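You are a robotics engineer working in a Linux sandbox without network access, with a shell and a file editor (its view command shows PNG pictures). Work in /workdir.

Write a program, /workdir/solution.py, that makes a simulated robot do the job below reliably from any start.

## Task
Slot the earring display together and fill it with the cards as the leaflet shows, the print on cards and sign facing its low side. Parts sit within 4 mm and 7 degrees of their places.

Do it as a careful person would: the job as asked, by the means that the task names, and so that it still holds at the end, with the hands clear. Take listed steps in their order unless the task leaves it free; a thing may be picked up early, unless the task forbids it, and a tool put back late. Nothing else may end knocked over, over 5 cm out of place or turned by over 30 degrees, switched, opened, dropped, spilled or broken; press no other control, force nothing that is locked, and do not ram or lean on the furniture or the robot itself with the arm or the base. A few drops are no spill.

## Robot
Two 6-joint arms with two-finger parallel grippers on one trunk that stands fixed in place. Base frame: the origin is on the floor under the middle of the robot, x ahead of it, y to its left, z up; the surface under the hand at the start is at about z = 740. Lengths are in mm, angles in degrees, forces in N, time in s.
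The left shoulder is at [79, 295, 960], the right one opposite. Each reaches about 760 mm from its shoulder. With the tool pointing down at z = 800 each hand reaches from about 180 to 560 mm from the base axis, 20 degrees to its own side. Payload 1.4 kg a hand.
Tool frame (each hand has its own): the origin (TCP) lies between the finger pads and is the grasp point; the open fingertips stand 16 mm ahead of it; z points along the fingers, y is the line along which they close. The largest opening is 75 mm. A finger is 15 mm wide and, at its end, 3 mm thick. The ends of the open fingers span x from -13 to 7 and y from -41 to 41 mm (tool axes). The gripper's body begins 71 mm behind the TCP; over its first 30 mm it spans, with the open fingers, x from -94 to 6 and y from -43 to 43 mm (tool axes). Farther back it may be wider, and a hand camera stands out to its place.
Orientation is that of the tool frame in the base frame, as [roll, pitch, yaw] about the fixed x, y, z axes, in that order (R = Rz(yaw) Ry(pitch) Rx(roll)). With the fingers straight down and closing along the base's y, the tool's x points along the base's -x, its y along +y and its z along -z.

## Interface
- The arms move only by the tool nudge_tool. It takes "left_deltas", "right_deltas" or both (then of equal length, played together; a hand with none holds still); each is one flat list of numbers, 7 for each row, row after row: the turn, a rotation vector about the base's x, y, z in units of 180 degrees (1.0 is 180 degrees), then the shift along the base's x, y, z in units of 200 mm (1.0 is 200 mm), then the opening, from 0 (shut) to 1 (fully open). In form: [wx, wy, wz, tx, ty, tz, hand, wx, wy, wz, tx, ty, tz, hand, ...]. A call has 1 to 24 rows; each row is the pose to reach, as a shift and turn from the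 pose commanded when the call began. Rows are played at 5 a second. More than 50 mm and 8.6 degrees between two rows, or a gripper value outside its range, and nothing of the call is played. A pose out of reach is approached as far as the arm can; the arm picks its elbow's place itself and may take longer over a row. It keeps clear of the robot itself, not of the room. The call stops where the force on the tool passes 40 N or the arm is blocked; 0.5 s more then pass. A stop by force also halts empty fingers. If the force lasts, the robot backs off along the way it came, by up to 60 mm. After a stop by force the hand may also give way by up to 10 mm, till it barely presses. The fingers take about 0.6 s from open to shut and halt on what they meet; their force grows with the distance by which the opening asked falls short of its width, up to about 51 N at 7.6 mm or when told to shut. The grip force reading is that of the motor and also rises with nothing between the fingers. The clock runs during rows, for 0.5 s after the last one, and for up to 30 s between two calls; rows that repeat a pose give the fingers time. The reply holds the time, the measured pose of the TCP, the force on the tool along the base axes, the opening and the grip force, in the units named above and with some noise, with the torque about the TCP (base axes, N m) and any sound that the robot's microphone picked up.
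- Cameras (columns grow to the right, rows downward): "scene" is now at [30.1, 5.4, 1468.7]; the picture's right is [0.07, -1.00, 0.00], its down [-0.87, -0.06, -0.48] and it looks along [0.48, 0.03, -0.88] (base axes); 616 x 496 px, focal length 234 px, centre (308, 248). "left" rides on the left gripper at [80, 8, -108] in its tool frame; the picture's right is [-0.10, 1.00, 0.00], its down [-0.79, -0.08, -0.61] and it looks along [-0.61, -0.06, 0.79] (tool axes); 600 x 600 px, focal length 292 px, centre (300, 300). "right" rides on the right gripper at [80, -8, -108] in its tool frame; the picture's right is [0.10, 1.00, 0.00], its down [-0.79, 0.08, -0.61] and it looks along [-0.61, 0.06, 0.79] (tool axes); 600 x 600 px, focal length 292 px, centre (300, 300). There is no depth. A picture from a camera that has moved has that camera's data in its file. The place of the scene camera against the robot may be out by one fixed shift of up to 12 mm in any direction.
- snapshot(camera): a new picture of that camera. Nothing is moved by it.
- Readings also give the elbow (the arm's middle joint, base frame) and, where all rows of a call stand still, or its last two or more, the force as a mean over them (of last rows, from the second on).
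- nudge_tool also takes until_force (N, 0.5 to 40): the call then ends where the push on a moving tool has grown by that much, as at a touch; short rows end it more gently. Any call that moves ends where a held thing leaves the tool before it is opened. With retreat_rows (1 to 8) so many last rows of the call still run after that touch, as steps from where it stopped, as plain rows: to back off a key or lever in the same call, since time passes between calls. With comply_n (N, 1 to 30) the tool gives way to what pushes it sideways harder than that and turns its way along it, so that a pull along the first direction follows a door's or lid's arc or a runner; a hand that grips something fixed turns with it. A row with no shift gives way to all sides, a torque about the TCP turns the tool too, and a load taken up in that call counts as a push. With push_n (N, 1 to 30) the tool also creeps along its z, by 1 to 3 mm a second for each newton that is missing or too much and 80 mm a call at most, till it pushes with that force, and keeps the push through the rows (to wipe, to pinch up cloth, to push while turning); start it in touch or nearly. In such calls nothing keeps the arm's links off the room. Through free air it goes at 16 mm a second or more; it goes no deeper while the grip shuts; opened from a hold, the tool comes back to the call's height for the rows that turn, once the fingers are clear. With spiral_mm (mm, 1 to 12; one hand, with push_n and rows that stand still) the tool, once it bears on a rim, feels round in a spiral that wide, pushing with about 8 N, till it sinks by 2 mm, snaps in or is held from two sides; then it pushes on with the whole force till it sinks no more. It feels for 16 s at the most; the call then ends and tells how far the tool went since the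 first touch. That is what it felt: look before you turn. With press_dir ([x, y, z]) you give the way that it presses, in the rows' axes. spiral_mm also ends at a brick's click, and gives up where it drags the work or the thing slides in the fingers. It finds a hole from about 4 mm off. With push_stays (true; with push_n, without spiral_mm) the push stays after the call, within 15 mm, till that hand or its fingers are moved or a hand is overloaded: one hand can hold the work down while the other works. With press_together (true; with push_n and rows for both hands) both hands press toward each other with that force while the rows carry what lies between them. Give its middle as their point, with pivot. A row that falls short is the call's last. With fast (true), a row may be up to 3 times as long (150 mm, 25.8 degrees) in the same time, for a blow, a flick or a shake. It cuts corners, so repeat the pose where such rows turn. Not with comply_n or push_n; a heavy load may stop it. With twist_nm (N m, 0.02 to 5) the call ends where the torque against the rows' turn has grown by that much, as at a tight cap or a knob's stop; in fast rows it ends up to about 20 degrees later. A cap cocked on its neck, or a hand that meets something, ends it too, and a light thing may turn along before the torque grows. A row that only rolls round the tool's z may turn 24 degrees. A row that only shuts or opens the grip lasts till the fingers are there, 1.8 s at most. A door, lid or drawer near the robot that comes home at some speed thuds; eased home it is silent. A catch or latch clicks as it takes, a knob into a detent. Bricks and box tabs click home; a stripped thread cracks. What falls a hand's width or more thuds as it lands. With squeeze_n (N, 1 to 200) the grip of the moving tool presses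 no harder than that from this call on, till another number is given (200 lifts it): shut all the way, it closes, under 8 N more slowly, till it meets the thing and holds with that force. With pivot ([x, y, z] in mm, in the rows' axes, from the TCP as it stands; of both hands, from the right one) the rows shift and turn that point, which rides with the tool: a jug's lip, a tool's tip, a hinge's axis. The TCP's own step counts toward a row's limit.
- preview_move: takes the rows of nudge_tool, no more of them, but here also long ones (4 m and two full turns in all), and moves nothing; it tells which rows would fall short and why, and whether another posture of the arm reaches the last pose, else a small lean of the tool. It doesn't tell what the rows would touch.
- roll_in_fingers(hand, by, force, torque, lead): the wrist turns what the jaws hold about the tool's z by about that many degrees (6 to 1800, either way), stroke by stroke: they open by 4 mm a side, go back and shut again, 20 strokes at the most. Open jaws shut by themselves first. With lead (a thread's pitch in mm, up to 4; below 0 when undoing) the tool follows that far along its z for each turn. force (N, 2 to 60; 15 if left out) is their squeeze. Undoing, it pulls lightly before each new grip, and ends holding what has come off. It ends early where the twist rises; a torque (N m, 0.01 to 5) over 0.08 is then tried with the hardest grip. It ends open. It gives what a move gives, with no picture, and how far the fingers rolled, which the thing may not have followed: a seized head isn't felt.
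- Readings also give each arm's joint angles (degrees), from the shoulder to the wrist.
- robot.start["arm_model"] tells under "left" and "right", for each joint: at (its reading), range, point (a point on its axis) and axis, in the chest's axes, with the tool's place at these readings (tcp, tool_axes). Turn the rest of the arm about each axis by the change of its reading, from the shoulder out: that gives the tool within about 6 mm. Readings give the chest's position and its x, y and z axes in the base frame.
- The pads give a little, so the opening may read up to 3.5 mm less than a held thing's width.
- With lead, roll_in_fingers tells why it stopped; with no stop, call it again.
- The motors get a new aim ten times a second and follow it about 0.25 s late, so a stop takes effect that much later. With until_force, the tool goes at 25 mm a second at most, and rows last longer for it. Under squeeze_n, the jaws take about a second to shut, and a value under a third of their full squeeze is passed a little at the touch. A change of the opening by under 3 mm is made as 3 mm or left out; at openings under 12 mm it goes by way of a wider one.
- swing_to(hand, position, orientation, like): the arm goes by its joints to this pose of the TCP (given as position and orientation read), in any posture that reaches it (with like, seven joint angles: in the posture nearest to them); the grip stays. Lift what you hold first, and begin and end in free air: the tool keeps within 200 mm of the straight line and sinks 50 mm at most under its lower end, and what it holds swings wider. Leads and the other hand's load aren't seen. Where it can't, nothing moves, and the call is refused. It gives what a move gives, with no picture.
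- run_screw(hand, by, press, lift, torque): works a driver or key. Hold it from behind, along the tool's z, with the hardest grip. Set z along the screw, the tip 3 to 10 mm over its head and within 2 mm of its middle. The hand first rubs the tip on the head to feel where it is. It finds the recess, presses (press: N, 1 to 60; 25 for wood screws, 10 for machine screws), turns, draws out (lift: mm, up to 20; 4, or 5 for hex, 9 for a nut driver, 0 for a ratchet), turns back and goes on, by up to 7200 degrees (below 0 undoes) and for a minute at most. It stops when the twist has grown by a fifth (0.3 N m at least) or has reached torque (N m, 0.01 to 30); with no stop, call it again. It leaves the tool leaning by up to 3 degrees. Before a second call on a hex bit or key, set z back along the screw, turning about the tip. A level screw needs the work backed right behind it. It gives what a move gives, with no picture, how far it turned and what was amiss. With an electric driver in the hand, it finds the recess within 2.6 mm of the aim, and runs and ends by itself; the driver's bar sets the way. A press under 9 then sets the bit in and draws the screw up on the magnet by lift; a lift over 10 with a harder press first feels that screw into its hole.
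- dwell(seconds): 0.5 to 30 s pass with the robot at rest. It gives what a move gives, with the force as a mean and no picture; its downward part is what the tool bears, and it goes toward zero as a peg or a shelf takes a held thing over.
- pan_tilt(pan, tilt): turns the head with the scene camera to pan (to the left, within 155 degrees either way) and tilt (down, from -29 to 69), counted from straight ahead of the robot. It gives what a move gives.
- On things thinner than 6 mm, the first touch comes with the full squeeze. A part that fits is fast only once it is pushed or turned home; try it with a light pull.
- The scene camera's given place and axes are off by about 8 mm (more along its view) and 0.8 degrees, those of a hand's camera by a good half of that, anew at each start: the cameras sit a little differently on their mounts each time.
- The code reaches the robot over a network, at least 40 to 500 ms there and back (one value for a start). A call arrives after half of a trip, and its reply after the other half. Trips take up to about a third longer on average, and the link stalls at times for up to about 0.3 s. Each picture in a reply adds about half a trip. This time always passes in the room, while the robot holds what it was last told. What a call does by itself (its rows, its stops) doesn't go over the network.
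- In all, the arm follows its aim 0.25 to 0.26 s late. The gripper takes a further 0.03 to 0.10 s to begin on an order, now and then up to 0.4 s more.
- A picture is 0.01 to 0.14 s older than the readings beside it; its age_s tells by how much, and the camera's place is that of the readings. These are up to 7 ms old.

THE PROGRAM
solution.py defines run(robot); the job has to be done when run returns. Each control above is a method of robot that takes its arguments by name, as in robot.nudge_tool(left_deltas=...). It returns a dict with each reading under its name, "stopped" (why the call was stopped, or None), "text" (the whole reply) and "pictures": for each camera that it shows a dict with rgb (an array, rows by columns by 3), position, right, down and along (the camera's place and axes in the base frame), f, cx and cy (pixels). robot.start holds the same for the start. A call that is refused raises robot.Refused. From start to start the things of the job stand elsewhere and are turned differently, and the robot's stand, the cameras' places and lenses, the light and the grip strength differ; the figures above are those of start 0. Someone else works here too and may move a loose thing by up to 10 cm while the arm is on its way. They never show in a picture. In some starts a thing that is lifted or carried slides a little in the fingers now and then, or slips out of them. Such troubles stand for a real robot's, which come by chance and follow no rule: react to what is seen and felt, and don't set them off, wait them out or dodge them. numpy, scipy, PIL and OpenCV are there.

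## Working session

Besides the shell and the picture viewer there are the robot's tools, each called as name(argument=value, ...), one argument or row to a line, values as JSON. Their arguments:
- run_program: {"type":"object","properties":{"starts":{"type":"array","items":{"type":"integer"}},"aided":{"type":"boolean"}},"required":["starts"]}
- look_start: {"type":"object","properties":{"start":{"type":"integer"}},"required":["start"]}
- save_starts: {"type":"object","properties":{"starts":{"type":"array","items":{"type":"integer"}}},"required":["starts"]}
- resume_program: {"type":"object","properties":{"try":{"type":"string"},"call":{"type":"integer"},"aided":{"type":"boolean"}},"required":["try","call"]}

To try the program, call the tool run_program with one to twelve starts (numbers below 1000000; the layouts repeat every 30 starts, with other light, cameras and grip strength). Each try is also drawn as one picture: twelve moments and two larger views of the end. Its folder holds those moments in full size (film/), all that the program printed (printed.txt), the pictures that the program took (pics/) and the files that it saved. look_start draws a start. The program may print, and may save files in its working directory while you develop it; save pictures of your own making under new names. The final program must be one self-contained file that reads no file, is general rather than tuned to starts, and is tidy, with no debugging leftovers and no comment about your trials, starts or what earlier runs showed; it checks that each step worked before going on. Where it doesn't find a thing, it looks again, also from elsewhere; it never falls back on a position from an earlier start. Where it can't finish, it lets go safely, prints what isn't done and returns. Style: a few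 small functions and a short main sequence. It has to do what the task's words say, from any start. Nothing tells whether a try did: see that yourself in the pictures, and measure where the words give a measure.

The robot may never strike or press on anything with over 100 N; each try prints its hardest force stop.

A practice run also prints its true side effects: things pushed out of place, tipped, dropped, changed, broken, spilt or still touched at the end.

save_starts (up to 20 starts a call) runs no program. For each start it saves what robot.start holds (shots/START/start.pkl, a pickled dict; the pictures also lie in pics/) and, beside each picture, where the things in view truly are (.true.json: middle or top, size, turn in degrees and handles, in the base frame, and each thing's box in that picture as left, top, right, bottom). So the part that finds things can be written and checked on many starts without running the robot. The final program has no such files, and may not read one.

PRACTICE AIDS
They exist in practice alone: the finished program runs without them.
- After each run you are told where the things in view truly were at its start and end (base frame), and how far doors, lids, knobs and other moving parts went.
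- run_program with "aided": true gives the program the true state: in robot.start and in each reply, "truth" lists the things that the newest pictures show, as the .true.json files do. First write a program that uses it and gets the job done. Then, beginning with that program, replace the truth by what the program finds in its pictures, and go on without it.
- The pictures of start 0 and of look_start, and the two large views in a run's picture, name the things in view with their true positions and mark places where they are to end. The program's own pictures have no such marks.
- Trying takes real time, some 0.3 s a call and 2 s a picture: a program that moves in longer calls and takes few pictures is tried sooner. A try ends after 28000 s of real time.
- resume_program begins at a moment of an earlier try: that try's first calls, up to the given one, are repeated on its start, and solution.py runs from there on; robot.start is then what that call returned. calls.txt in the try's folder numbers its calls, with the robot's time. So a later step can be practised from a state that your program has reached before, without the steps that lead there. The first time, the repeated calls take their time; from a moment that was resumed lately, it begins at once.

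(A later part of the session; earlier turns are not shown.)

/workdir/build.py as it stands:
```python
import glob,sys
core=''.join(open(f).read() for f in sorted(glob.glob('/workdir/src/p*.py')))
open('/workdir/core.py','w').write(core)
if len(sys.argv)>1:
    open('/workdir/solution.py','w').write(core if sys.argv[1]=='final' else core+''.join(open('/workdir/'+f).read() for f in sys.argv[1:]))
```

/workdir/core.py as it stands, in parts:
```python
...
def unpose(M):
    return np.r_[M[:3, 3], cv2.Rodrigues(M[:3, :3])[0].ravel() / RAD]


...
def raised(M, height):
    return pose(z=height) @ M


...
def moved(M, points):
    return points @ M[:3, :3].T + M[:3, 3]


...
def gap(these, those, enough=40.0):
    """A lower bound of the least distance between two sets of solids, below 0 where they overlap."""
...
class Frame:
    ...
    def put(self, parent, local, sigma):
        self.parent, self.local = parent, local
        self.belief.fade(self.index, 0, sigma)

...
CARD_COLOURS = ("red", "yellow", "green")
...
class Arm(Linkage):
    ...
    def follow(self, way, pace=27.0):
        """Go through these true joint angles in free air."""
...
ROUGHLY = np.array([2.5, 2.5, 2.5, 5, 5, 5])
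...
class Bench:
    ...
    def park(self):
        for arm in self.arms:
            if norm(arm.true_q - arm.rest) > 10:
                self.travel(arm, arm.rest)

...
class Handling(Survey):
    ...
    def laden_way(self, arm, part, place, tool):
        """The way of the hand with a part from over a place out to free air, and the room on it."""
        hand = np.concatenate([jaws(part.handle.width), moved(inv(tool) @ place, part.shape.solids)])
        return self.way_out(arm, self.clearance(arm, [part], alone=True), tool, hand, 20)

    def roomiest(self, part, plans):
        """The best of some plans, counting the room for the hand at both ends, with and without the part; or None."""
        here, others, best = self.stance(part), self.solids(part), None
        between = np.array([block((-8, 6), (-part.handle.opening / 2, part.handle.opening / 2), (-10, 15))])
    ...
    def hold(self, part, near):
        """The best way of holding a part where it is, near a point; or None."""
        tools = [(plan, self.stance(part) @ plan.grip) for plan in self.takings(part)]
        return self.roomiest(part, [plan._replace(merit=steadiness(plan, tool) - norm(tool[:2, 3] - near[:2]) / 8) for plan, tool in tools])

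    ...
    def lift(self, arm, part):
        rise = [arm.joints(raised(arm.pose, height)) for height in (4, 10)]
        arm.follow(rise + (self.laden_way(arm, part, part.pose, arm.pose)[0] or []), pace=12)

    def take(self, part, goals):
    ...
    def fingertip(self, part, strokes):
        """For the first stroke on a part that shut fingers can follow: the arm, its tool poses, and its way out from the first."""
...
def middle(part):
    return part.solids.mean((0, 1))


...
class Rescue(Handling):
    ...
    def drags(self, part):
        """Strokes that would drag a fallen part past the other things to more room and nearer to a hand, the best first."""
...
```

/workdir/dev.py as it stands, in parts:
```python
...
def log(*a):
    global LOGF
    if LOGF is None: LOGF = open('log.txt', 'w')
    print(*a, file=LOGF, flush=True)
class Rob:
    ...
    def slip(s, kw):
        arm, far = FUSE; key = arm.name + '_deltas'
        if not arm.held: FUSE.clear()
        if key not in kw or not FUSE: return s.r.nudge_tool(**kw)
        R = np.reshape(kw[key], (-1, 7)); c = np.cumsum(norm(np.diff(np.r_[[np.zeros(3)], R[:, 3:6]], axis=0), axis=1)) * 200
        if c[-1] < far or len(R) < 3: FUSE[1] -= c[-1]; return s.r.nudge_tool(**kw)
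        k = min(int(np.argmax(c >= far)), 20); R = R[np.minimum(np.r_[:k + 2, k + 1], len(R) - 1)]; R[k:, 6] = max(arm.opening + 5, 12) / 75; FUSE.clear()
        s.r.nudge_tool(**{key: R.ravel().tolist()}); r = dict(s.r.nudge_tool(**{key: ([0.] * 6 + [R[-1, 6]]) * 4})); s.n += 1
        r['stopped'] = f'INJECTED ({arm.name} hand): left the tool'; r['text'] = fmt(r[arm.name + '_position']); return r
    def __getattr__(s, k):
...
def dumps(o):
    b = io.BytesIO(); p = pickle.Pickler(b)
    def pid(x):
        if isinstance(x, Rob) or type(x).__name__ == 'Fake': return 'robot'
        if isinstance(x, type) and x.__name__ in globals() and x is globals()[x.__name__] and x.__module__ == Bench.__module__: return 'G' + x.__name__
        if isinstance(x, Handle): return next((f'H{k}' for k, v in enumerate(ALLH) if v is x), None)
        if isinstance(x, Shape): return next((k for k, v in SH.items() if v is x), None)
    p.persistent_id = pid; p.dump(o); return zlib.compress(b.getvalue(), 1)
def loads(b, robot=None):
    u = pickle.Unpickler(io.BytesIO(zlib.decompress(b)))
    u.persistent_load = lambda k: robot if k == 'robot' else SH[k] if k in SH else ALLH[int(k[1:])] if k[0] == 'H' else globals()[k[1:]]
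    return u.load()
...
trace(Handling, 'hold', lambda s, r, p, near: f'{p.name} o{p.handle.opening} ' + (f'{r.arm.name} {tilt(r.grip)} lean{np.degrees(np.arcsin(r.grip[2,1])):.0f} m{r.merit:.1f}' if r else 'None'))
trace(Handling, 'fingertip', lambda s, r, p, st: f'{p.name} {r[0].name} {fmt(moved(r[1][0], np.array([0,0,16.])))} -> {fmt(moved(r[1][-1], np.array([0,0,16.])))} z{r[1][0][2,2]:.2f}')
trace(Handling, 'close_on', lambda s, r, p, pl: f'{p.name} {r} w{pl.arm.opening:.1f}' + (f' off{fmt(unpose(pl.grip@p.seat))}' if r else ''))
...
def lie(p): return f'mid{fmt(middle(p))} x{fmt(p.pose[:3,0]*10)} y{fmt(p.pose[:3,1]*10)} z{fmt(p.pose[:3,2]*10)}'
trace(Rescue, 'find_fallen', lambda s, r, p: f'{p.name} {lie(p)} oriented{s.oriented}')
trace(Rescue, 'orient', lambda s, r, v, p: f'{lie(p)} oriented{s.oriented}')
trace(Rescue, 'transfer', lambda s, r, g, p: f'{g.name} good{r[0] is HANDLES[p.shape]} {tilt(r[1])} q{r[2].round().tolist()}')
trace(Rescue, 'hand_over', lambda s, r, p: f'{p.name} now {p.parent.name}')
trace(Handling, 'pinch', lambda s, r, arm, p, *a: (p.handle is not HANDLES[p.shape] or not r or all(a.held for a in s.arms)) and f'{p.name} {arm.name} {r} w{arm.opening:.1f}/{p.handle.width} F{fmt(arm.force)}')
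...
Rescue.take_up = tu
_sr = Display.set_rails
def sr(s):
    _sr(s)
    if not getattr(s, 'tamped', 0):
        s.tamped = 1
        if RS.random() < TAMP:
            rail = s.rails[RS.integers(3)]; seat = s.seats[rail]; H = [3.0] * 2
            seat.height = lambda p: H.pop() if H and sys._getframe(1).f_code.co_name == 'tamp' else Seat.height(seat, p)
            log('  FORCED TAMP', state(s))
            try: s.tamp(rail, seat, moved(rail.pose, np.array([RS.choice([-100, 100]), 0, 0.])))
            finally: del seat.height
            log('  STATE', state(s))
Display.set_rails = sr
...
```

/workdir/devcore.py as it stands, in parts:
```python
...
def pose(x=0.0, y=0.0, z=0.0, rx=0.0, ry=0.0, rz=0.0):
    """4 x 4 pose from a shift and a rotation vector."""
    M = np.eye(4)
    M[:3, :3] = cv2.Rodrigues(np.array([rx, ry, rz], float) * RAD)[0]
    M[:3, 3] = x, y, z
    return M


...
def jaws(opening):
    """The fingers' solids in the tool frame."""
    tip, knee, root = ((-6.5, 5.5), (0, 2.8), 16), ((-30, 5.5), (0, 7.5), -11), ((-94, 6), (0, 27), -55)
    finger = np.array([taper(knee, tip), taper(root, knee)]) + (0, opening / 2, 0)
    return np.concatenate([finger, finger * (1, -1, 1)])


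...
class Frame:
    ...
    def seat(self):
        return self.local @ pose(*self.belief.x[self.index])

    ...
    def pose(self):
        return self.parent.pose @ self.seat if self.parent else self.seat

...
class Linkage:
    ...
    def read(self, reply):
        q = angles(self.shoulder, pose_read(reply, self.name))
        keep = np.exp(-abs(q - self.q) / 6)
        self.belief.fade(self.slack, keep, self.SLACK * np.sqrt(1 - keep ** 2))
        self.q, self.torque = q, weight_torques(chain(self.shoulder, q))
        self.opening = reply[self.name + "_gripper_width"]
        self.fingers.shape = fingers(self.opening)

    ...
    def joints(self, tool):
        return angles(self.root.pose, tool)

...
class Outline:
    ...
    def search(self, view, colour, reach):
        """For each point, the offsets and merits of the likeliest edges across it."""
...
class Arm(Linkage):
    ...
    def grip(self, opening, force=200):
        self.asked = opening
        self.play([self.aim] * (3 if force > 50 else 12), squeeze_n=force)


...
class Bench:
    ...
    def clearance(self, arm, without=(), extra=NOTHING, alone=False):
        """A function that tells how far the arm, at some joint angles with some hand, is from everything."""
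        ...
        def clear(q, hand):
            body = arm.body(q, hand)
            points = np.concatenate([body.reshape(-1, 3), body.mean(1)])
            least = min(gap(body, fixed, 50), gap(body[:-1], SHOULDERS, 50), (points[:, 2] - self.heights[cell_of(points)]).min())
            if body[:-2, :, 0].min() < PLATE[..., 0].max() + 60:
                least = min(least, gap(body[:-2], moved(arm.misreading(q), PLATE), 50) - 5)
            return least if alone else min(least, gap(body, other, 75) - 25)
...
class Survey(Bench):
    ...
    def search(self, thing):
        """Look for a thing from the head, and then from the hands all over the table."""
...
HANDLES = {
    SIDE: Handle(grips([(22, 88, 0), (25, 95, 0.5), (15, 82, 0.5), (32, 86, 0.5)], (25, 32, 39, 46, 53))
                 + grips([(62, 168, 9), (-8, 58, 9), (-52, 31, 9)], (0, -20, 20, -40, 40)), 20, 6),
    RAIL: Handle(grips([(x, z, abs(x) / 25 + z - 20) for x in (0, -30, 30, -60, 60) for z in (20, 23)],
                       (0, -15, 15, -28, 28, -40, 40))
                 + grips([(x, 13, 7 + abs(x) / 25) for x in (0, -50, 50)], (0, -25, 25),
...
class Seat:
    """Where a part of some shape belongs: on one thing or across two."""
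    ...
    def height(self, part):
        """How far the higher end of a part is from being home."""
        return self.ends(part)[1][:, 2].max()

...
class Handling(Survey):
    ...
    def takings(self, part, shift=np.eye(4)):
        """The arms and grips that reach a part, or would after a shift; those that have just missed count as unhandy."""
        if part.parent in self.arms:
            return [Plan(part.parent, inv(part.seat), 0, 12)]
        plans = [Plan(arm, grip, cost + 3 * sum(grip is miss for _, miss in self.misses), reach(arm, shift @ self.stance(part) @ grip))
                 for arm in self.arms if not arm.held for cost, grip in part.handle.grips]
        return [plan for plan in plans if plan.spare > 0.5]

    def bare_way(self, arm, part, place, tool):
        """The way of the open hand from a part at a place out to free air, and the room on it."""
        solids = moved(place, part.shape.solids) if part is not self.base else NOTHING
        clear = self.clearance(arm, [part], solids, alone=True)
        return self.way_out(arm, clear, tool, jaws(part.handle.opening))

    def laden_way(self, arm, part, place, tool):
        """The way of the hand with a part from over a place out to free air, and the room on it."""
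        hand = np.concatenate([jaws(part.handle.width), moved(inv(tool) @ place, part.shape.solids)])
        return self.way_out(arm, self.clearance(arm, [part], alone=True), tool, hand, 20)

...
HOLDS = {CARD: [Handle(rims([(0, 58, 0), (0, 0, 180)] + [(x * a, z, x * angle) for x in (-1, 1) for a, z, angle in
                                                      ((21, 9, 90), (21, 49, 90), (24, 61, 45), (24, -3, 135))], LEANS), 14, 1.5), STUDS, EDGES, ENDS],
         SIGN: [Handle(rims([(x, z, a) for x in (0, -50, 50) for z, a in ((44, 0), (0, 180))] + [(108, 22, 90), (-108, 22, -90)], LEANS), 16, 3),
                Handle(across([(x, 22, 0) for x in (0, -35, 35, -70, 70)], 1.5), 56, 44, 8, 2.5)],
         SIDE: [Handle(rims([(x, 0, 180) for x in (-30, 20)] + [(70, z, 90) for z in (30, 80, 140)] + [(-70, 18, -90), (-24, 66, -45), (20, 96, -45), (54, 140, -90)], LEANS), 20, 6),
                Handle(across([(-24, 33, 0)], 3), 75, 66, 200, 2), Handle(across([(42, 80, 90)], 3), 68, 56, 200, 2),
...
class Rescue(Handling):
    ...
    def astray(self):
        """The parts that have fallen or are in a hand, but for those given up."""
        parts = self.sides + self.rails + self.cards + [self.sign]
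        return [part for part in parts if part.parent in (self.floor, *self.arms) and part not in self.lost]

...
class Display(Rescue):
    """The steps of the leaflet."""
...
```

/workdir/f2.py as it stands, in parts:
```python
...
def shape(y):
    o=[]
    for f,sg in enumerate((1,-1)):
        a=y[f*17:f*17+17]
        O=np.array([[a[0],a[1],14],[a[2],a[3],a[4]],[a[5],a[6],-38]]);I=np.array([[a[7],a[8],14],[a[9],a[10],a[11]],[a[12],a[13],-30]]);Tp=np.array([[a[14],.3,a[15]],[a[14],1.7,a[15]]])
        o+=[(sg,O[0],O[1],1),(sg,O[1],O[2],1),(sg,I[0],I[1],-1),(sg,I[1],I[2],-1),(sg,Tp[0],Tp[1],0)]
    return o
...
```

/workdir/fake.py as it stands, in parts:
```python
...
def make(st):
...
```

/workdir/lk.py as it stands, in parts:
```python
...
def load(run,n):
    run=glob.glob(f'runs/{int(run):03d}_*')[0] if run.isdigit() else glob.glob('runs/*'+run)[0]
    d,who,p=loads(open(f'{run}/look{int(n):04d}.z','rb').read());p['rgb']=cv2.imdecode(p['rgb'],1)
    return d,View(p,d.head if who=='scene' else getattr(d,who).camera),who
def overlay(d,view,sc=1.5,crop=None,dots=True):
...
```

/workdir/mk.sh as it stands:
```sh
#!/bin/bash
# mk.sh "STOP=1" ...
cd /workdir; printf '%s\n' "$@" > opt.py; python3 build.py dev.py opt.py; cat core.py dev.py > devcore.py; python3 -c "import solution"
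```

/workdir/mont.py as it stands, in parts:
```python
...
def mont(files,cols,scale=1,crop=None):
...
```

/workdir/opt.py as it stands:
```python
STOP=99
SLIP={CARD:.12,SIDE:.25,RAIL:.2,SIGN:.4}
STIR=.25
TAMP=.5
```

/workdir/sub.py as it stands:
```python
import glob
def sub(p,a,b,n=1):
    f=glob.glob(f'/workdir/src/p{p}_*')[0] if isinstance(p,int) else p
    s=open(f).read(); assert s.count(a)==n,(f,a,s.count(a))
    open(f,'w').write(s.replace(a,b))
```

```bash
cd /workdir && find runs -type f \( -name '*.z' -o -name '*.pkl' \) -delete; du -sh runs v shots pics . ; cp src/* src_040/
python3 - <<'E'
from sub import sub
sub('dev.py','''            rail = s.rails[RS.integers(3)]; seat = s.seats[rail]; H = [3.0] * 2
            seat.height = lambda p: H.pop() if H and sys._getframe(1).f_code.co_name == 'tamp' else Seat.height(seat, p)
''','''            rail = s.rails[RS.integers(3)]; seat = s.seats[rail]; HIGH[:] = 3.0, 3.0
''')
sub('dev.py','''            finally: del seat.height
''','''            finally: HIGH.clear()
''')
sub('dev.py','''_sr = Display.set_rails
''','''HIGH = []; _hh = Seat.height
def hh(s, p): return HIGH.pop() if HIGH and sys._getframe(1).f_code.co_name == 'tamp' else _hh(s, p)
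Seat.height = hh
_sr = Display.set_rails
''')
E
cat > dw.py <<'E'
# dw.py file : why no hold on the fallen part
from devcore import *
import devcore,sys,time,glob
devcore.SAVE=False
def ld(f):
    d=loads(open('runs/'+f,'rb').read(), type('Fake',(),{'n':0,'t':0})())[0]
    if d.free is None:
        D=ld(f.split('/')[0]+'/ck01.z'); d.free,d.heights=D.free,D.heights
    return d
if __name__=='__main__':
  for f in sys.argv[1:]:
    d=ld(f)
    for p in d.astray():
        print(f,p.name,lie(p),d.oriented,p in d.things)
        for h in [HANDLES[p.shape]]+HOLDS[p.shape]:
            p.handle=h; T=d.takings(p); R=[]
            for t in T:
                tool=p.pose@t.grip; q=t.arm.joints(tool); c=d.clearance(t.arm,[p],p.solids,alone=True)(q,jaws(h.opening))
                R.append((round(float(c),1),round(float(d.bare_way(t.arm,p,p.pose,tool)[1]),1) if c>-4 else None,round(float(d.laden_way(t.arm,p,p.pose,tool)[1]),1) if c>-4 else None,t.arm.name[0],int(q[2]),t.grip[:3,3].round().tolist()))
            print(' ',h.opening,len(T),'of',2*len(h.grips),sorted(R,key=lambda r:-r[0])[:3])
E
cat > falls.py <<'E'
# falls.py RUN : table of falls
import sys,glob,re
for f in sorted(glob.glob(f'runs/{sys.argv[1]}_*/log.txt'),key=lambda f:int(re.search(r'start(\d+)',f)[1])):
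    L=open(f).read().split('\n'); s=re.search(r'start(\d+)',f)[1]; ev=None; out=[]
    for l in L:
        if 'STOPPED' in l and 'left the tool' in l or 'emptied' in l:
            if ev: out.append(ev)
            ev=dict(kind='inj' if 'INJECTED' in l else 'NAT',n=l.split()[1],lie='',ho=0,tr=[],st=0)
        elif ev:
            if 'find_fallen' in l and not ev['lie'] and ' mid' in l: ev['lie']=re.sub(r' x\[.*?\]| oriented.*','',l.split('find_fallen ')[1])
            ev['ho']+=' hand_over ' in l; ev['st']+=' fingertip ' in l
            if 'TROUBLE' in l and 'left the tool' not in l: ev['tr'].append(l.strip()[-26:])
            if 'GIVE UP' in l: ev['tr'].append('GAVEUP')
            if l.startswith('  STATE'): out.append(ev); ev=None
    if ev: out.append(ev)
    for e in out: print(s,e['kind'],e['n'],e['lie'],'ho',e['ho'],'stir',e['st'],len(e['tr']),sorted(set(e['tr'])) or '')
    print(s,'-- troubles',sum('TROUBLE' in l for l in L),'reseats',sum('RESEAT' in l for l in L),'tamps',sum('FORCED TAMP' in l for l in L))
E
cat > crop.py <<'E'
# crop.py RUN x,y,z half n n ... -> v/a.png
from lk import *
p=np.array(eval(sys.argv[2]),float);h=int(sys.argv[3]);ims=[]
for n in sys.argv[4:]:
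    d,v,who=load(sys.argv[1],n);ims.append(overlay(d,v,200/h,(p,h),os.environ.get('DOTS','1')=='1'))
cv2.imwrite('v/a.png',mont(ims,4))
E
./mk.sh STOP=99 TAMP=1 && python3 -c "
import solution,pickle
print('ok')"; cat fake.py | head -70
```

```text
115M	runs
2.5M	v
146M	shots
4.0K	pics
2.7M	.
ok
from devcore import *
import devcore
from tr import truth
from multiprocessing import Pool
class Fake:
    class Refused(Exception): pass
    def __init__(s,S): s.start=S;s.p={n:pose_read(S,n) for n in('left','right')};s.n=0;s.t=0
    def pan_tilt(s,**k): pass
    def nudge_tool(s,**k):
        n='left' if 'left_deltas' in k else 'right';R=np.reshape(k[n+'_deltas'],(-1,7));s.n+=1;s.t+=len(R)/5+.8
        D=np.diff(np.r_[np.zeros((1,7)),R],axis=0);assert norm(D[:,3:6],axis=1).max()<.25
        r=R[-1];M=s.p[n].copy();M[:3,:3]=pose(0,0,0,*r[:3]*180)[:3,:3]@M[:3,:3];M[:3,3]+=r[3:6]*200;s.p[n]=M
        from scipy.spatial.transform import Rotation as Ro
        return {n+'_position':M[:3,3],n+'_orientation':Ro.from_matrix(M[:3,:3]).as_euler('xyz',True),n+'_gripper_width':r[6]*75,n+'_force':[0,0,0],'stopped':None,'text':''}
Arm.FRICTION=Arm.FRICTION*0
class D(Display):
    def view(s,arm=None): s.robot.n+=1;return None
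    def look(s,v): return {t:.8 for t in s.things}
    def insert(s,arm,part,seat):
        log('J3',int(arm.joints(seat.pose@inv(part.seat))[2]),part.name);arm.follow([arm.joints(seat.pose@inv(part.seat))]);s.robot.t+=20
Arm.alight=lambda s,tool,up:(s.follow([s.joints(tool)]),setattr(s,'errs',1))
_grip=Arm.grip
def grip(s,o,*a):
    _grip(s,o,*a)
    if o==0 and 'part' in sys._getframe(1).f_locals: s.opening=s.asked=sys._getframe(1).f_locals['part'].handle.width
Arm.grip=grip
def make(st):
    S=pickle.load(open(f'shots/{st}/start.pkl','rb'));T=truth(st);d=D(Fake(S));get=lambda k:[t for t in T if k in t['name']]
    P=lambda t,dy=0:pose(*t['centre'][:2],0,rz=t['yaw']+dy)
    cs=get('earring card');H=P(cs[0]);c=np.mean([t['centre'] for t in cs],0);H[:2,3]=c[:2];assert len(cs)==9
    rails=get('rail')+[dict(centre=[171,-57],yaw=-89)]
    for t,M in zip([d.base,d.stand,d.holder]+d.rails,[P(get('base')[0]),P(max(get('stepped'),key=lambda t:t['centre'][1]),90),H@pose(0,3.4)]+[P(r) for r in rails]):
        t.put(d.table,M,LYING);d.things+=d.group(t)
    for c in d.cards: c.colour=min(cs,key=lambda t:norm(c.pose[:2,3]-t['centre'][:2]))['name'].split()[0];c.name=c.colour+' card'
    p=S['pictures']['scene'];d.head.local=camera_read(p);ys=d.stand.pose[1,3]
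    free,H=lay_of_land(View(p,d.head),np.concatenate([d.solids()[1:],d.left.solids,d.right.solids]))
    broad=grown(grown(free,-25),25)>0;front=np.median(CELLS[broad.argmax(0),0,0][broad.any(0)&(abs(CELLS[0,:,1])<450)]);front=min(front,min(t.solids[...,0].min() for t in d.things)-5);log('front',front)
    box=(CELLS[...,0]>=front)&(CELLS[...,0]<max(560,d.base.solids[...,0].max()+10))&(CELLS[...,1]>ys-130)&(CELLS[...,1]<d.holder.pose[1,3]+220)
    free[CELLS[...,1]<ys-130]=False;d.free=free|box;d.heights=np.where(box,740,np.minimum(H,np.where(CELLS[...,0]<600,800,1040)));d.margin=FREE;d.edge=front;d.park();return d
def minj(L):
    return sorted(int(l.split()[1]) for l in L.split('\n') if l.startswith('J3'))[:4]
def one(st):
    devcore.LOGF=open(f'v/fake{st}.txt','w');d=make(st);t0=time.process_time();fails=[]
    for f,*a in ([(d.set_base,),(d.set_sides,),(d.set_rails,)]+[(d.set_cards,c) for c in CARD_COLOURS]+[(d.set_sign,),(d.check,)])[:LAST]:
        name=str(a and 'card');log('STEP',name)
        try: f(*a)
        except Trouble as e:
            fails.append(f'{name}: {e}');open(f'v/fake{st}.z','wb').write(dumps(d.__dict__))
            if 'card' not in name or any(x.held for x in d.arms): break
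    L=open(f'v/fake{st}.txt').read()
    return f"{st} site{fmt(unpose(d.base.pose)[[0,1,5]])} t{d.robot.t:.0f} cpu{time.process_time()-t0:.0f} hauls{L.count('hauling')} aside{L.count('close_on rail')-3} cards{L.count('card True')} drawn{fmt(d.drawn)} minJ3 {minj(L)} {fails}"
LAST=99
if __name__=='__main__':
    with Pool(2) as p:
        for r in p.imap(one,[int(a) for a in sys.argv[1:]] or range(30)): print(r,flush=True)
```

```bash
cd /workdir && python3 - <<'E'
from sub import sub
sub(7,'''        """The way of the hand with a part from over a place out to free air, and the room on it."""
        hand = np.concatenate([jaws(part.handle.width), moved(inv(tool) @ place, part.shape.solids)])
''','''        """The way of the hand with a part from over a place out to free air, and the room on it.

        A fallen part may rub along what it leans on.
        """
        solids = part.shape.solids - 0.04 * (part.parent is self.floor) * (part.shape.solids - part.shape.solids.mean((0, 1)))
        hand = np.concatenate([jaws(part.handle.width), moved(inv(tool) @ place, solids)])
''')
sub(7,'''        rise = [arm.joints(raised(arm.pose, height)) for height in (4, 10)]
        arm.follow(rise + (self.laden_way(arm, part, part.pose, arm.pose)[0] or []), pace=12)
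''','''        rise = [arm.joints(raised(arm.pose, height)) for height in (4, 10, 25, 45)]
        arm.follow(rise[:2] + (self.laden_way(arm, part, part.pose, arm.pose)[0] or rise[2:]), pace=12)
''')
E
./mk.sh STOP=99; cat > o4.py <<'E'
from fake import *
import time
devcore.LOGF=open('v/o4.txt','w')
d=make(10)
for f,*a in ([(d.set_base,),(d.set_sides,),(d.set_rails,)]+[(d.set_cards,c) for c in CARD_COLOURS]): f(*a)
d.park()
open('v/o4.z','wb').write(dumps(d.__dict__))
E
OMP_NUM_THREADS=1 python3 o4.py; cat > o5.py <<'E'
from fake import *
import time
devcore.LOGF=open('v/o5.txt','w')
d=make(10); d.__dict__=loads(open('v/o4.z','rb').read(),d.robot)
print(unpose(d.base.pose))
p=d.sign; d.oriented=False
def trial(name,M):
    p.put(d.floor,inv(d.floor.pose)@d.base.pose@M,ROUGHLY); print(name,lie(p),'gap',round(gap(p.solids,d.solids(p)),1))
    for p.handle in HOLDS[p.shape]:
        pl=d.hold(p,middle(p)); print('  hold',p.handle.opening,pl and (pl.arm.name,round(pl.merit,1),pl.grip[:3,3].round()))
    try:
        arm,tools,ways=d.fingertip(p,d.drags(p)); print('  drag',arm.name,moved(tools[0],np.array([0,0,16.])),moved(tools[-1],np.array([0,0,16.])),tools[0][:3,2])
    except Trouble as e: print('  ',e)
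for s in (1,-1): trial('wedged',pose(0,74,70.5)@pose(ry=26.5*s)@pose(rx=90)@pose(z=-22))
trial('behind flat',pose(0,110,1.6)@pose(rx=90)@pose(z=-22))
trial('behind leaning',pose(0,97,17)@pose(rx=45)@pose(z=-22))
trial('on ledge',pose(0,74,22.2))
E
python3 o5.py
```

```text
[ 391.75 -109.15  740.      0.      0.    -87.8 ]
wedged mid[465.7 -106.3 810.5] x[0.3 -8.9 -4.5] y[0.2 -4.5 8.9] z[-10.0 -0.4 0.0] gap -1.0
  hold 16 None
  hold 56 None
  drag right [460.91 -61.98 835.14] [510.95 -58.77 835.14] [ 0.23  0.14 -0.96]
wedged mid[465.7 -106.3 810.5] x[0.3 -8.9 4.5] y[-0.2 4.5 8.9] z[-10.0 -0.4 0.0] gap -1.0
  hold 16 None
  hold 56 None
  drag right [478.83 -78.2  800.96] [517.61 -74.   800.96] [ 0.19  0.05 -0.98]
behind flat mid[501.7 -104.9 741.6] x[0.4 -10.0 0.0] y[0.0 0.0 10.0] z[-10.0 -0.4 0.0] gap 8.0
  hold 16 None
  hold 56 None
  drag right [ 495.91 -126.39  743.12] [ 521.04 -146.84  743.12] [ 0.  0. -1.]
behind leaning mid[488.7 -105.4 757.0] x[0.4 -10.0 0.0] y[7.1 0.3 7.1] z[-7.1 -0.3 7.1] gap 7.0
  hold 16 None
  hold 56 None
  drag left [464.89 -59.56 774.79] [505.11 -52.11 774.79] [-0.03 -0.68 -0.73]
on ledge mid[465.7 -106.3 784.2] x[0.4 -10.0 0.0] y[10.0 0.4 0.0] z[0.0 0.0 10.0] gap 0.2
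  hold 16 None
  hold 56 None
  drag right [ 460.53 -107.14  806.87] [ 512.72 -106.57  806.87] [ 0.07  0.22 -0.97]
```

```bash
cd /workdir && cat >> o5.py <<'E'
def why(name,M):
    p.put(d.floor,inv(d.floor.pose)@d.base.pose@M,ROUGHLY); print(name)
    for h in HOLDS[p.shape]:
        p.handle=h; T=d.takings(p); R=[]
        for t in T:
            tool=p.pose@t.grip; q=t.arm.joints(tool); c=d.clearance(t.arm,[p],p.solids,alone=True)(q,jaws(h.opening))
            R.append((round(float(c),1),round(float(d.bare_way(t.arm,p,p.pose,tool)[1]),1) if c>-4 else None,round(float(d.laden_way(t.arm,p,p.pose,tool)[1]),1) if c>-4 else None,t.arm.name[0],int(q[2]),t.grip[:3,3].round().tolist()))
        print(' ',h.opening,len(T),'of',2*len(h.grips));[print('     ',r) for r in sorted(R,key=lambda r:-r[0])[:4]]
why('wedged',pose(0,74,70.5)@pose(ry=26.5)@pose(rx=90)@pose(z=-22))
why('behind flat',pose(0,110,1.6)@pose(rx=90)@pose(z=-22))
why('on ledge',pose(0,74,22.2))
E
python3 o5.py | tail -32; sed -n 1,140p src/p4_arm.py
```

```text
  16 109 of 800
      (-1.5, -99.0, -99.0, 'l', 100, [-114.0, -2.0, 22.0])
      (-1.6, -99.0, -99.0, 'l', 90, [-110.0, 0.0, 22.0])
      (-1.9, -99.0, -99.0, 'l', 77, [-114.0, 2.0, 22.0])
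      (-1.9, -99.0, -99.0, 'l', 59, [-117.0, 6.0, 22.0])
  56 50 of 200
      (-10.5, None, None, 'r', 46, [-77.0, 16.0, 22.0])
      (-10.7, None, None, 'r', 70, [-77.0, 16.0, 22.0])
      (-10.8, None, None, 'r', 85, [-38.0, 15.0, 22.0])
      (-10.8, None, None, 'r', 71, [-38.0, 15.0, 22.0])
behind flat
  16 97 of 800
      (-10.1, None, None, 'l', 72, [-117.0, 6.0, 22.0])
      (-10.1, None, None, 'l', 118, [-116.0, 6.0, 26.0])
      (-10.1, None, None, 'l', 102, [-116.0, 6.0, 26.0])
      (-12.7, None, None, 'r', 94, [116.0, 6.0, 26.0])
  56 40 of 200
      (-4.5, None, None, 'r', 72, [0.0, 14.0, 22.0])
      (-4.5, None, None, 'r', 55, [0.0, 14.0, 22.0])
      (-4.5, None, None, 'r', 67, [-35.0, 14.0, 22.0])
      (-4.5, None, None, 'r', 63, [35.0, 14.0, 22.0])
on ledge
  16 123 of 800
      (0.7, -99.0, -99.0, 'r', 49, [3.0, 2.0, 50.0])
      (0.7, -99.0, -99.0, 'r', 58, [5.0, 2.0, 48.0])
      (0.7, 2.7, -99.0, 'r', 56, [-47.0, 2.0, 50.0])
      (0.7, 2.7, -99.0, 'r', 57, [-45.0, 2.0, 48.0])
  56 26 of 200
      (-26.4, None, None, 'r', 93, [-77.0, -16.0, 22.0])
      (-28.3, None, None, 'l', 85, [-3.0, -15.0, 22.0])
      (-28.3, None, None, 'l', 89, [3.0, -15.0, 22.0])
      (-28.3, None, None, 'l', 95, [-38.0, -15.0, 22.0])


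# ---------------------------------------------------------------- moving an arm

SHUT = 0.3


class Stopped(Trouble):
    """A move that the robot ended early."""


class Arm(Linkage):
    """Moves are given as true joint angles; the aim leads each joint by what its friction holds back."""
    FRICTION = np.array([0.08, 0.6, 0.25, 0.2, 0.15, 0.17])
    STIFFNESS = np.array([80, 80, 80, 10, 10, 10]) * RAD

    def __init__(self, robot, belief, name):
        super().__init__(belief, name, robot.start)
        self.robot, self.held, self.asked, self.claim, self.empty = robot, None, 75.0, NOTHING, 0.0
        self.aim, self.bias = self.q.copy(), np.zeros(6)
        self.rest = np.array([55 * np.sign(self.shoulder[1, 3]), -8, 98, 72, 0, 0])

    @property
    def hand(self):
        """The solids that ride on the tool."""
        solids = jaws(self.opening)
        return np.concatenate([solids, moved(self.held.seat, self.held.shape.solids)]) if self.held else solids

    @property
    def solids(self):
        return self.body(self.true_q, self.hand)

    def play(self, aims, **options):
        for first in range(0, len(aims), 24):
            played = [self.aim, *np.clip(aims[first:first + 24], LOWEST - (0, 0, 7, 0, 0, 0), HIGHEST)]
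            tools = [chain(self.shoulder, aim)[-1] for aim in played]
            rows = [(*unpose(tool @ inv(tools[0]))[3:] / 180, *(tool - tools[0])[:3, 3] / 200, self.asked / 75) for tool in tools[1:]]
            reply = self.robot.nudge_tool(**{self.name + "_deltas": np.ravel(rows).tolist()}, **options)
            self.read(reply)
            self.aim = played[-1]
            if reply["stopped"]:
                self.aim, self.bias = self.q.copy(), np.zeros(6)
                if re.search(self.name + " hand.*left the tool", reply["stopped"]):
                    self.empty = np.inf
                raise Stopped(f"the {self.name} arm was stopped: {reply['stopped']}")
            if short := re.search(r"out of reach.*row (\d+):.*short by ([\d.]+) mm", reply["text"]):
                row = min(int(short[1]), len(rows))
                share = min(float(short[2]) / max(norm((tools[row] - tools[row - 1])[:3, 3]), 1), 1)
                self.aim = played[row] + share * (played[row - 1] - played[row])
                raise Stopped(f"the {self.name} arm cannot go that far")
            if self.held and self.opening < self.empty:
                raise Stopped(f"the {self.held.name} has slipped out")

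    def steps(self, a, b, size):
        """Joint angles from a to b, so close that no part of the hand goes much farther than size between two."""
        turn = abs(b - a)[[0, 4, 5]].sum() + abs((b - a)[1:4].sum())
        count = int(max(norm((b - a) * (9, 8, 6, 5, 4, 3)) / size, turn / 8)) + 1
        return [a + (b - a) * (k + 1) / count for k in range(count)]

    def aim_for(self, q):
        return q - self.error(weight_torques(chain(self.shoulder, q))) + self.bias

    def learn(self, short):
        """Lead the joints by what they fell short, as far as that shows at the tool."""
        poses = chain(self.shoulder, self.q)
        effect = np.array([adjoint(inv(poses[-1]) @ M)[:, 3:] @ axis for M, axis in zip(poses, AXES)]) * (1, 1, 1, 3, 3, 3)
        self.bias = np.clip(self.bias + np.linalg.solve(effect @ effect.T + 4 * np.eye(6), effect @ effect.T @ short), -1.5, 1.5)

    def follow(self, way, pace=27.0):
        """Go through these true joint angles in free air."""
        aims, last, lead = [], self.aim, np.clip(self.aim - self.q - self.bias, -self.FRICTION, self.FRICTION)
        for before, q in zip([self.true_q] + way, way):
            lead = np.clip(lead + 8 * (q - before), -self.FRICTION, self.FRICTION)
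            aim = self.aim_for(q) + lead
            aims += self.steps(last, aim, pace)
            last = aim
        if len(aims) > 2:
            aims.insert(-1, (aims[-2] + 2 * aims[-1]) / 3)
        self.play(aims + [last])
        self.learn(0.5 * (way[-1] - self.true_q))
        if norm((self.tool(way[-1]) - self.pose)[:3, 3]) > 25:
            raise Stopped(f"the {self.name} arm fell short")

    def recount(self):
        """Put a large lead down to a slip in the count of the commanded pose."""
        excess = self.bias - np.clip(self.bias, -0.6, 0.6)
        self.aim, self.bias = self.aim - excess, self.bias - excess

    def rebase(self):
        """Come to rest, and make the pose that is read there the commanded one."""
        reply = self.robot.dwell(seconds=1)
        self.read(reply)
        position, orientation, joints = (list(reply[f"{self.name}_{key}"]) for key in ("position", "orientation", "joint angles"))
        with contextlib.suppress(self.robot.Refused):
            self.robot.swing_to(hand=self.name, position=position, orientation=orientation, like=joints)
            self.aim, self.bias = self.q.copy(), np.zeros(6)

    def alight(self, tool, up):
        """Come down to a tool pose with every joint arriving from a fixed side, so that its friction repeats."""
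        goal = self.joints(tool)
        down = goal - self.joints(pose(*6 * unit(np.array(up))) @ tool)
        sense = np.where(down < -0.02, -1, 1)
        aim = self.aim_for(goal) + sense * self.FRICTION
        back = aim - down - sense * (2 * self.FRICTION + 0.25)
        self.play(self.steps(self.aim, back, 16) + [back, aim - down, aim - down / 2, aim, aim])
        self.learn(0.85 * (goal - self.true_q))

    def hover(self, goal, grip, tolerance, span=0.0, up=(0, 0, 1)):
        """Bring what is or will be in a grip, out to a span along it, to a pose from which it can sink straight down."""
        for attempt in range(8):
            self.alight(goal @ grip, up)
            off = abs(unpose(inv(goal) @ self.pose @ inv(grip)))
            off[1] += off[5] * RAD * span
            if (off < np.multiply(tolerance, 1 + attempt / 8)).all():
                return True
        return False

    def pull(self, tool, pace=12.0):
        """Move the aim on by what the tool lacks of a pose, however far it trails."""
        aim = self.aim + self.joints(tool) - self.true_q
        self.play(self.steps(self.aim, aim, pace))

    def press(self, *pushes, sink=0.0):
        """Push with forces on points, each on top of those before it, as from a place that lies deeper by sink."""
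        poses, lead, aims = chain(self.root.pose, self.true_q), np.zeros(6), [self.aim]
        slack = self.q + self.bias + self.joints(raised(self.pose, -sink)) - self.true_q
        for point, force in pushes:
            torque = np.array([np.cross(point - M[:3, 3], force) @ M[:3, :3] @ axis for M, axis in zip(poses, AXES)])
            lead = lead + torque / 1000 / self.STIFFNESS
            aims += self.steps(aims[-1], slack + lead + np.clip(lead, -self.FRICTION, self.FRICTION), 12)
        self.play(aims[1:] + aims[-1:])
        self.belief.fade(self.slack, 1, self.SLACK / 2)

    def relax(self):
        """Stop pressing on whatever the hand touches."""
        self.play(self.steps(self.aim, self.q + self.bias, 12))

    def grip(self, opening, force=200):
        self.asked = opening
        self.play([self.aim] * (3 if force > 50 else 12), squeeze_n=force)
```

```bash
cd /workdir && ./mk.sh STOP=99 'SLIP={CARD:.13,SIDE:.2,RAIL:.15,SIGN:.3}' STIR=.25 TAMP=.5 && mkdir -p src_041 && cp src/*.py src_041/
```

```text
(no output)
```

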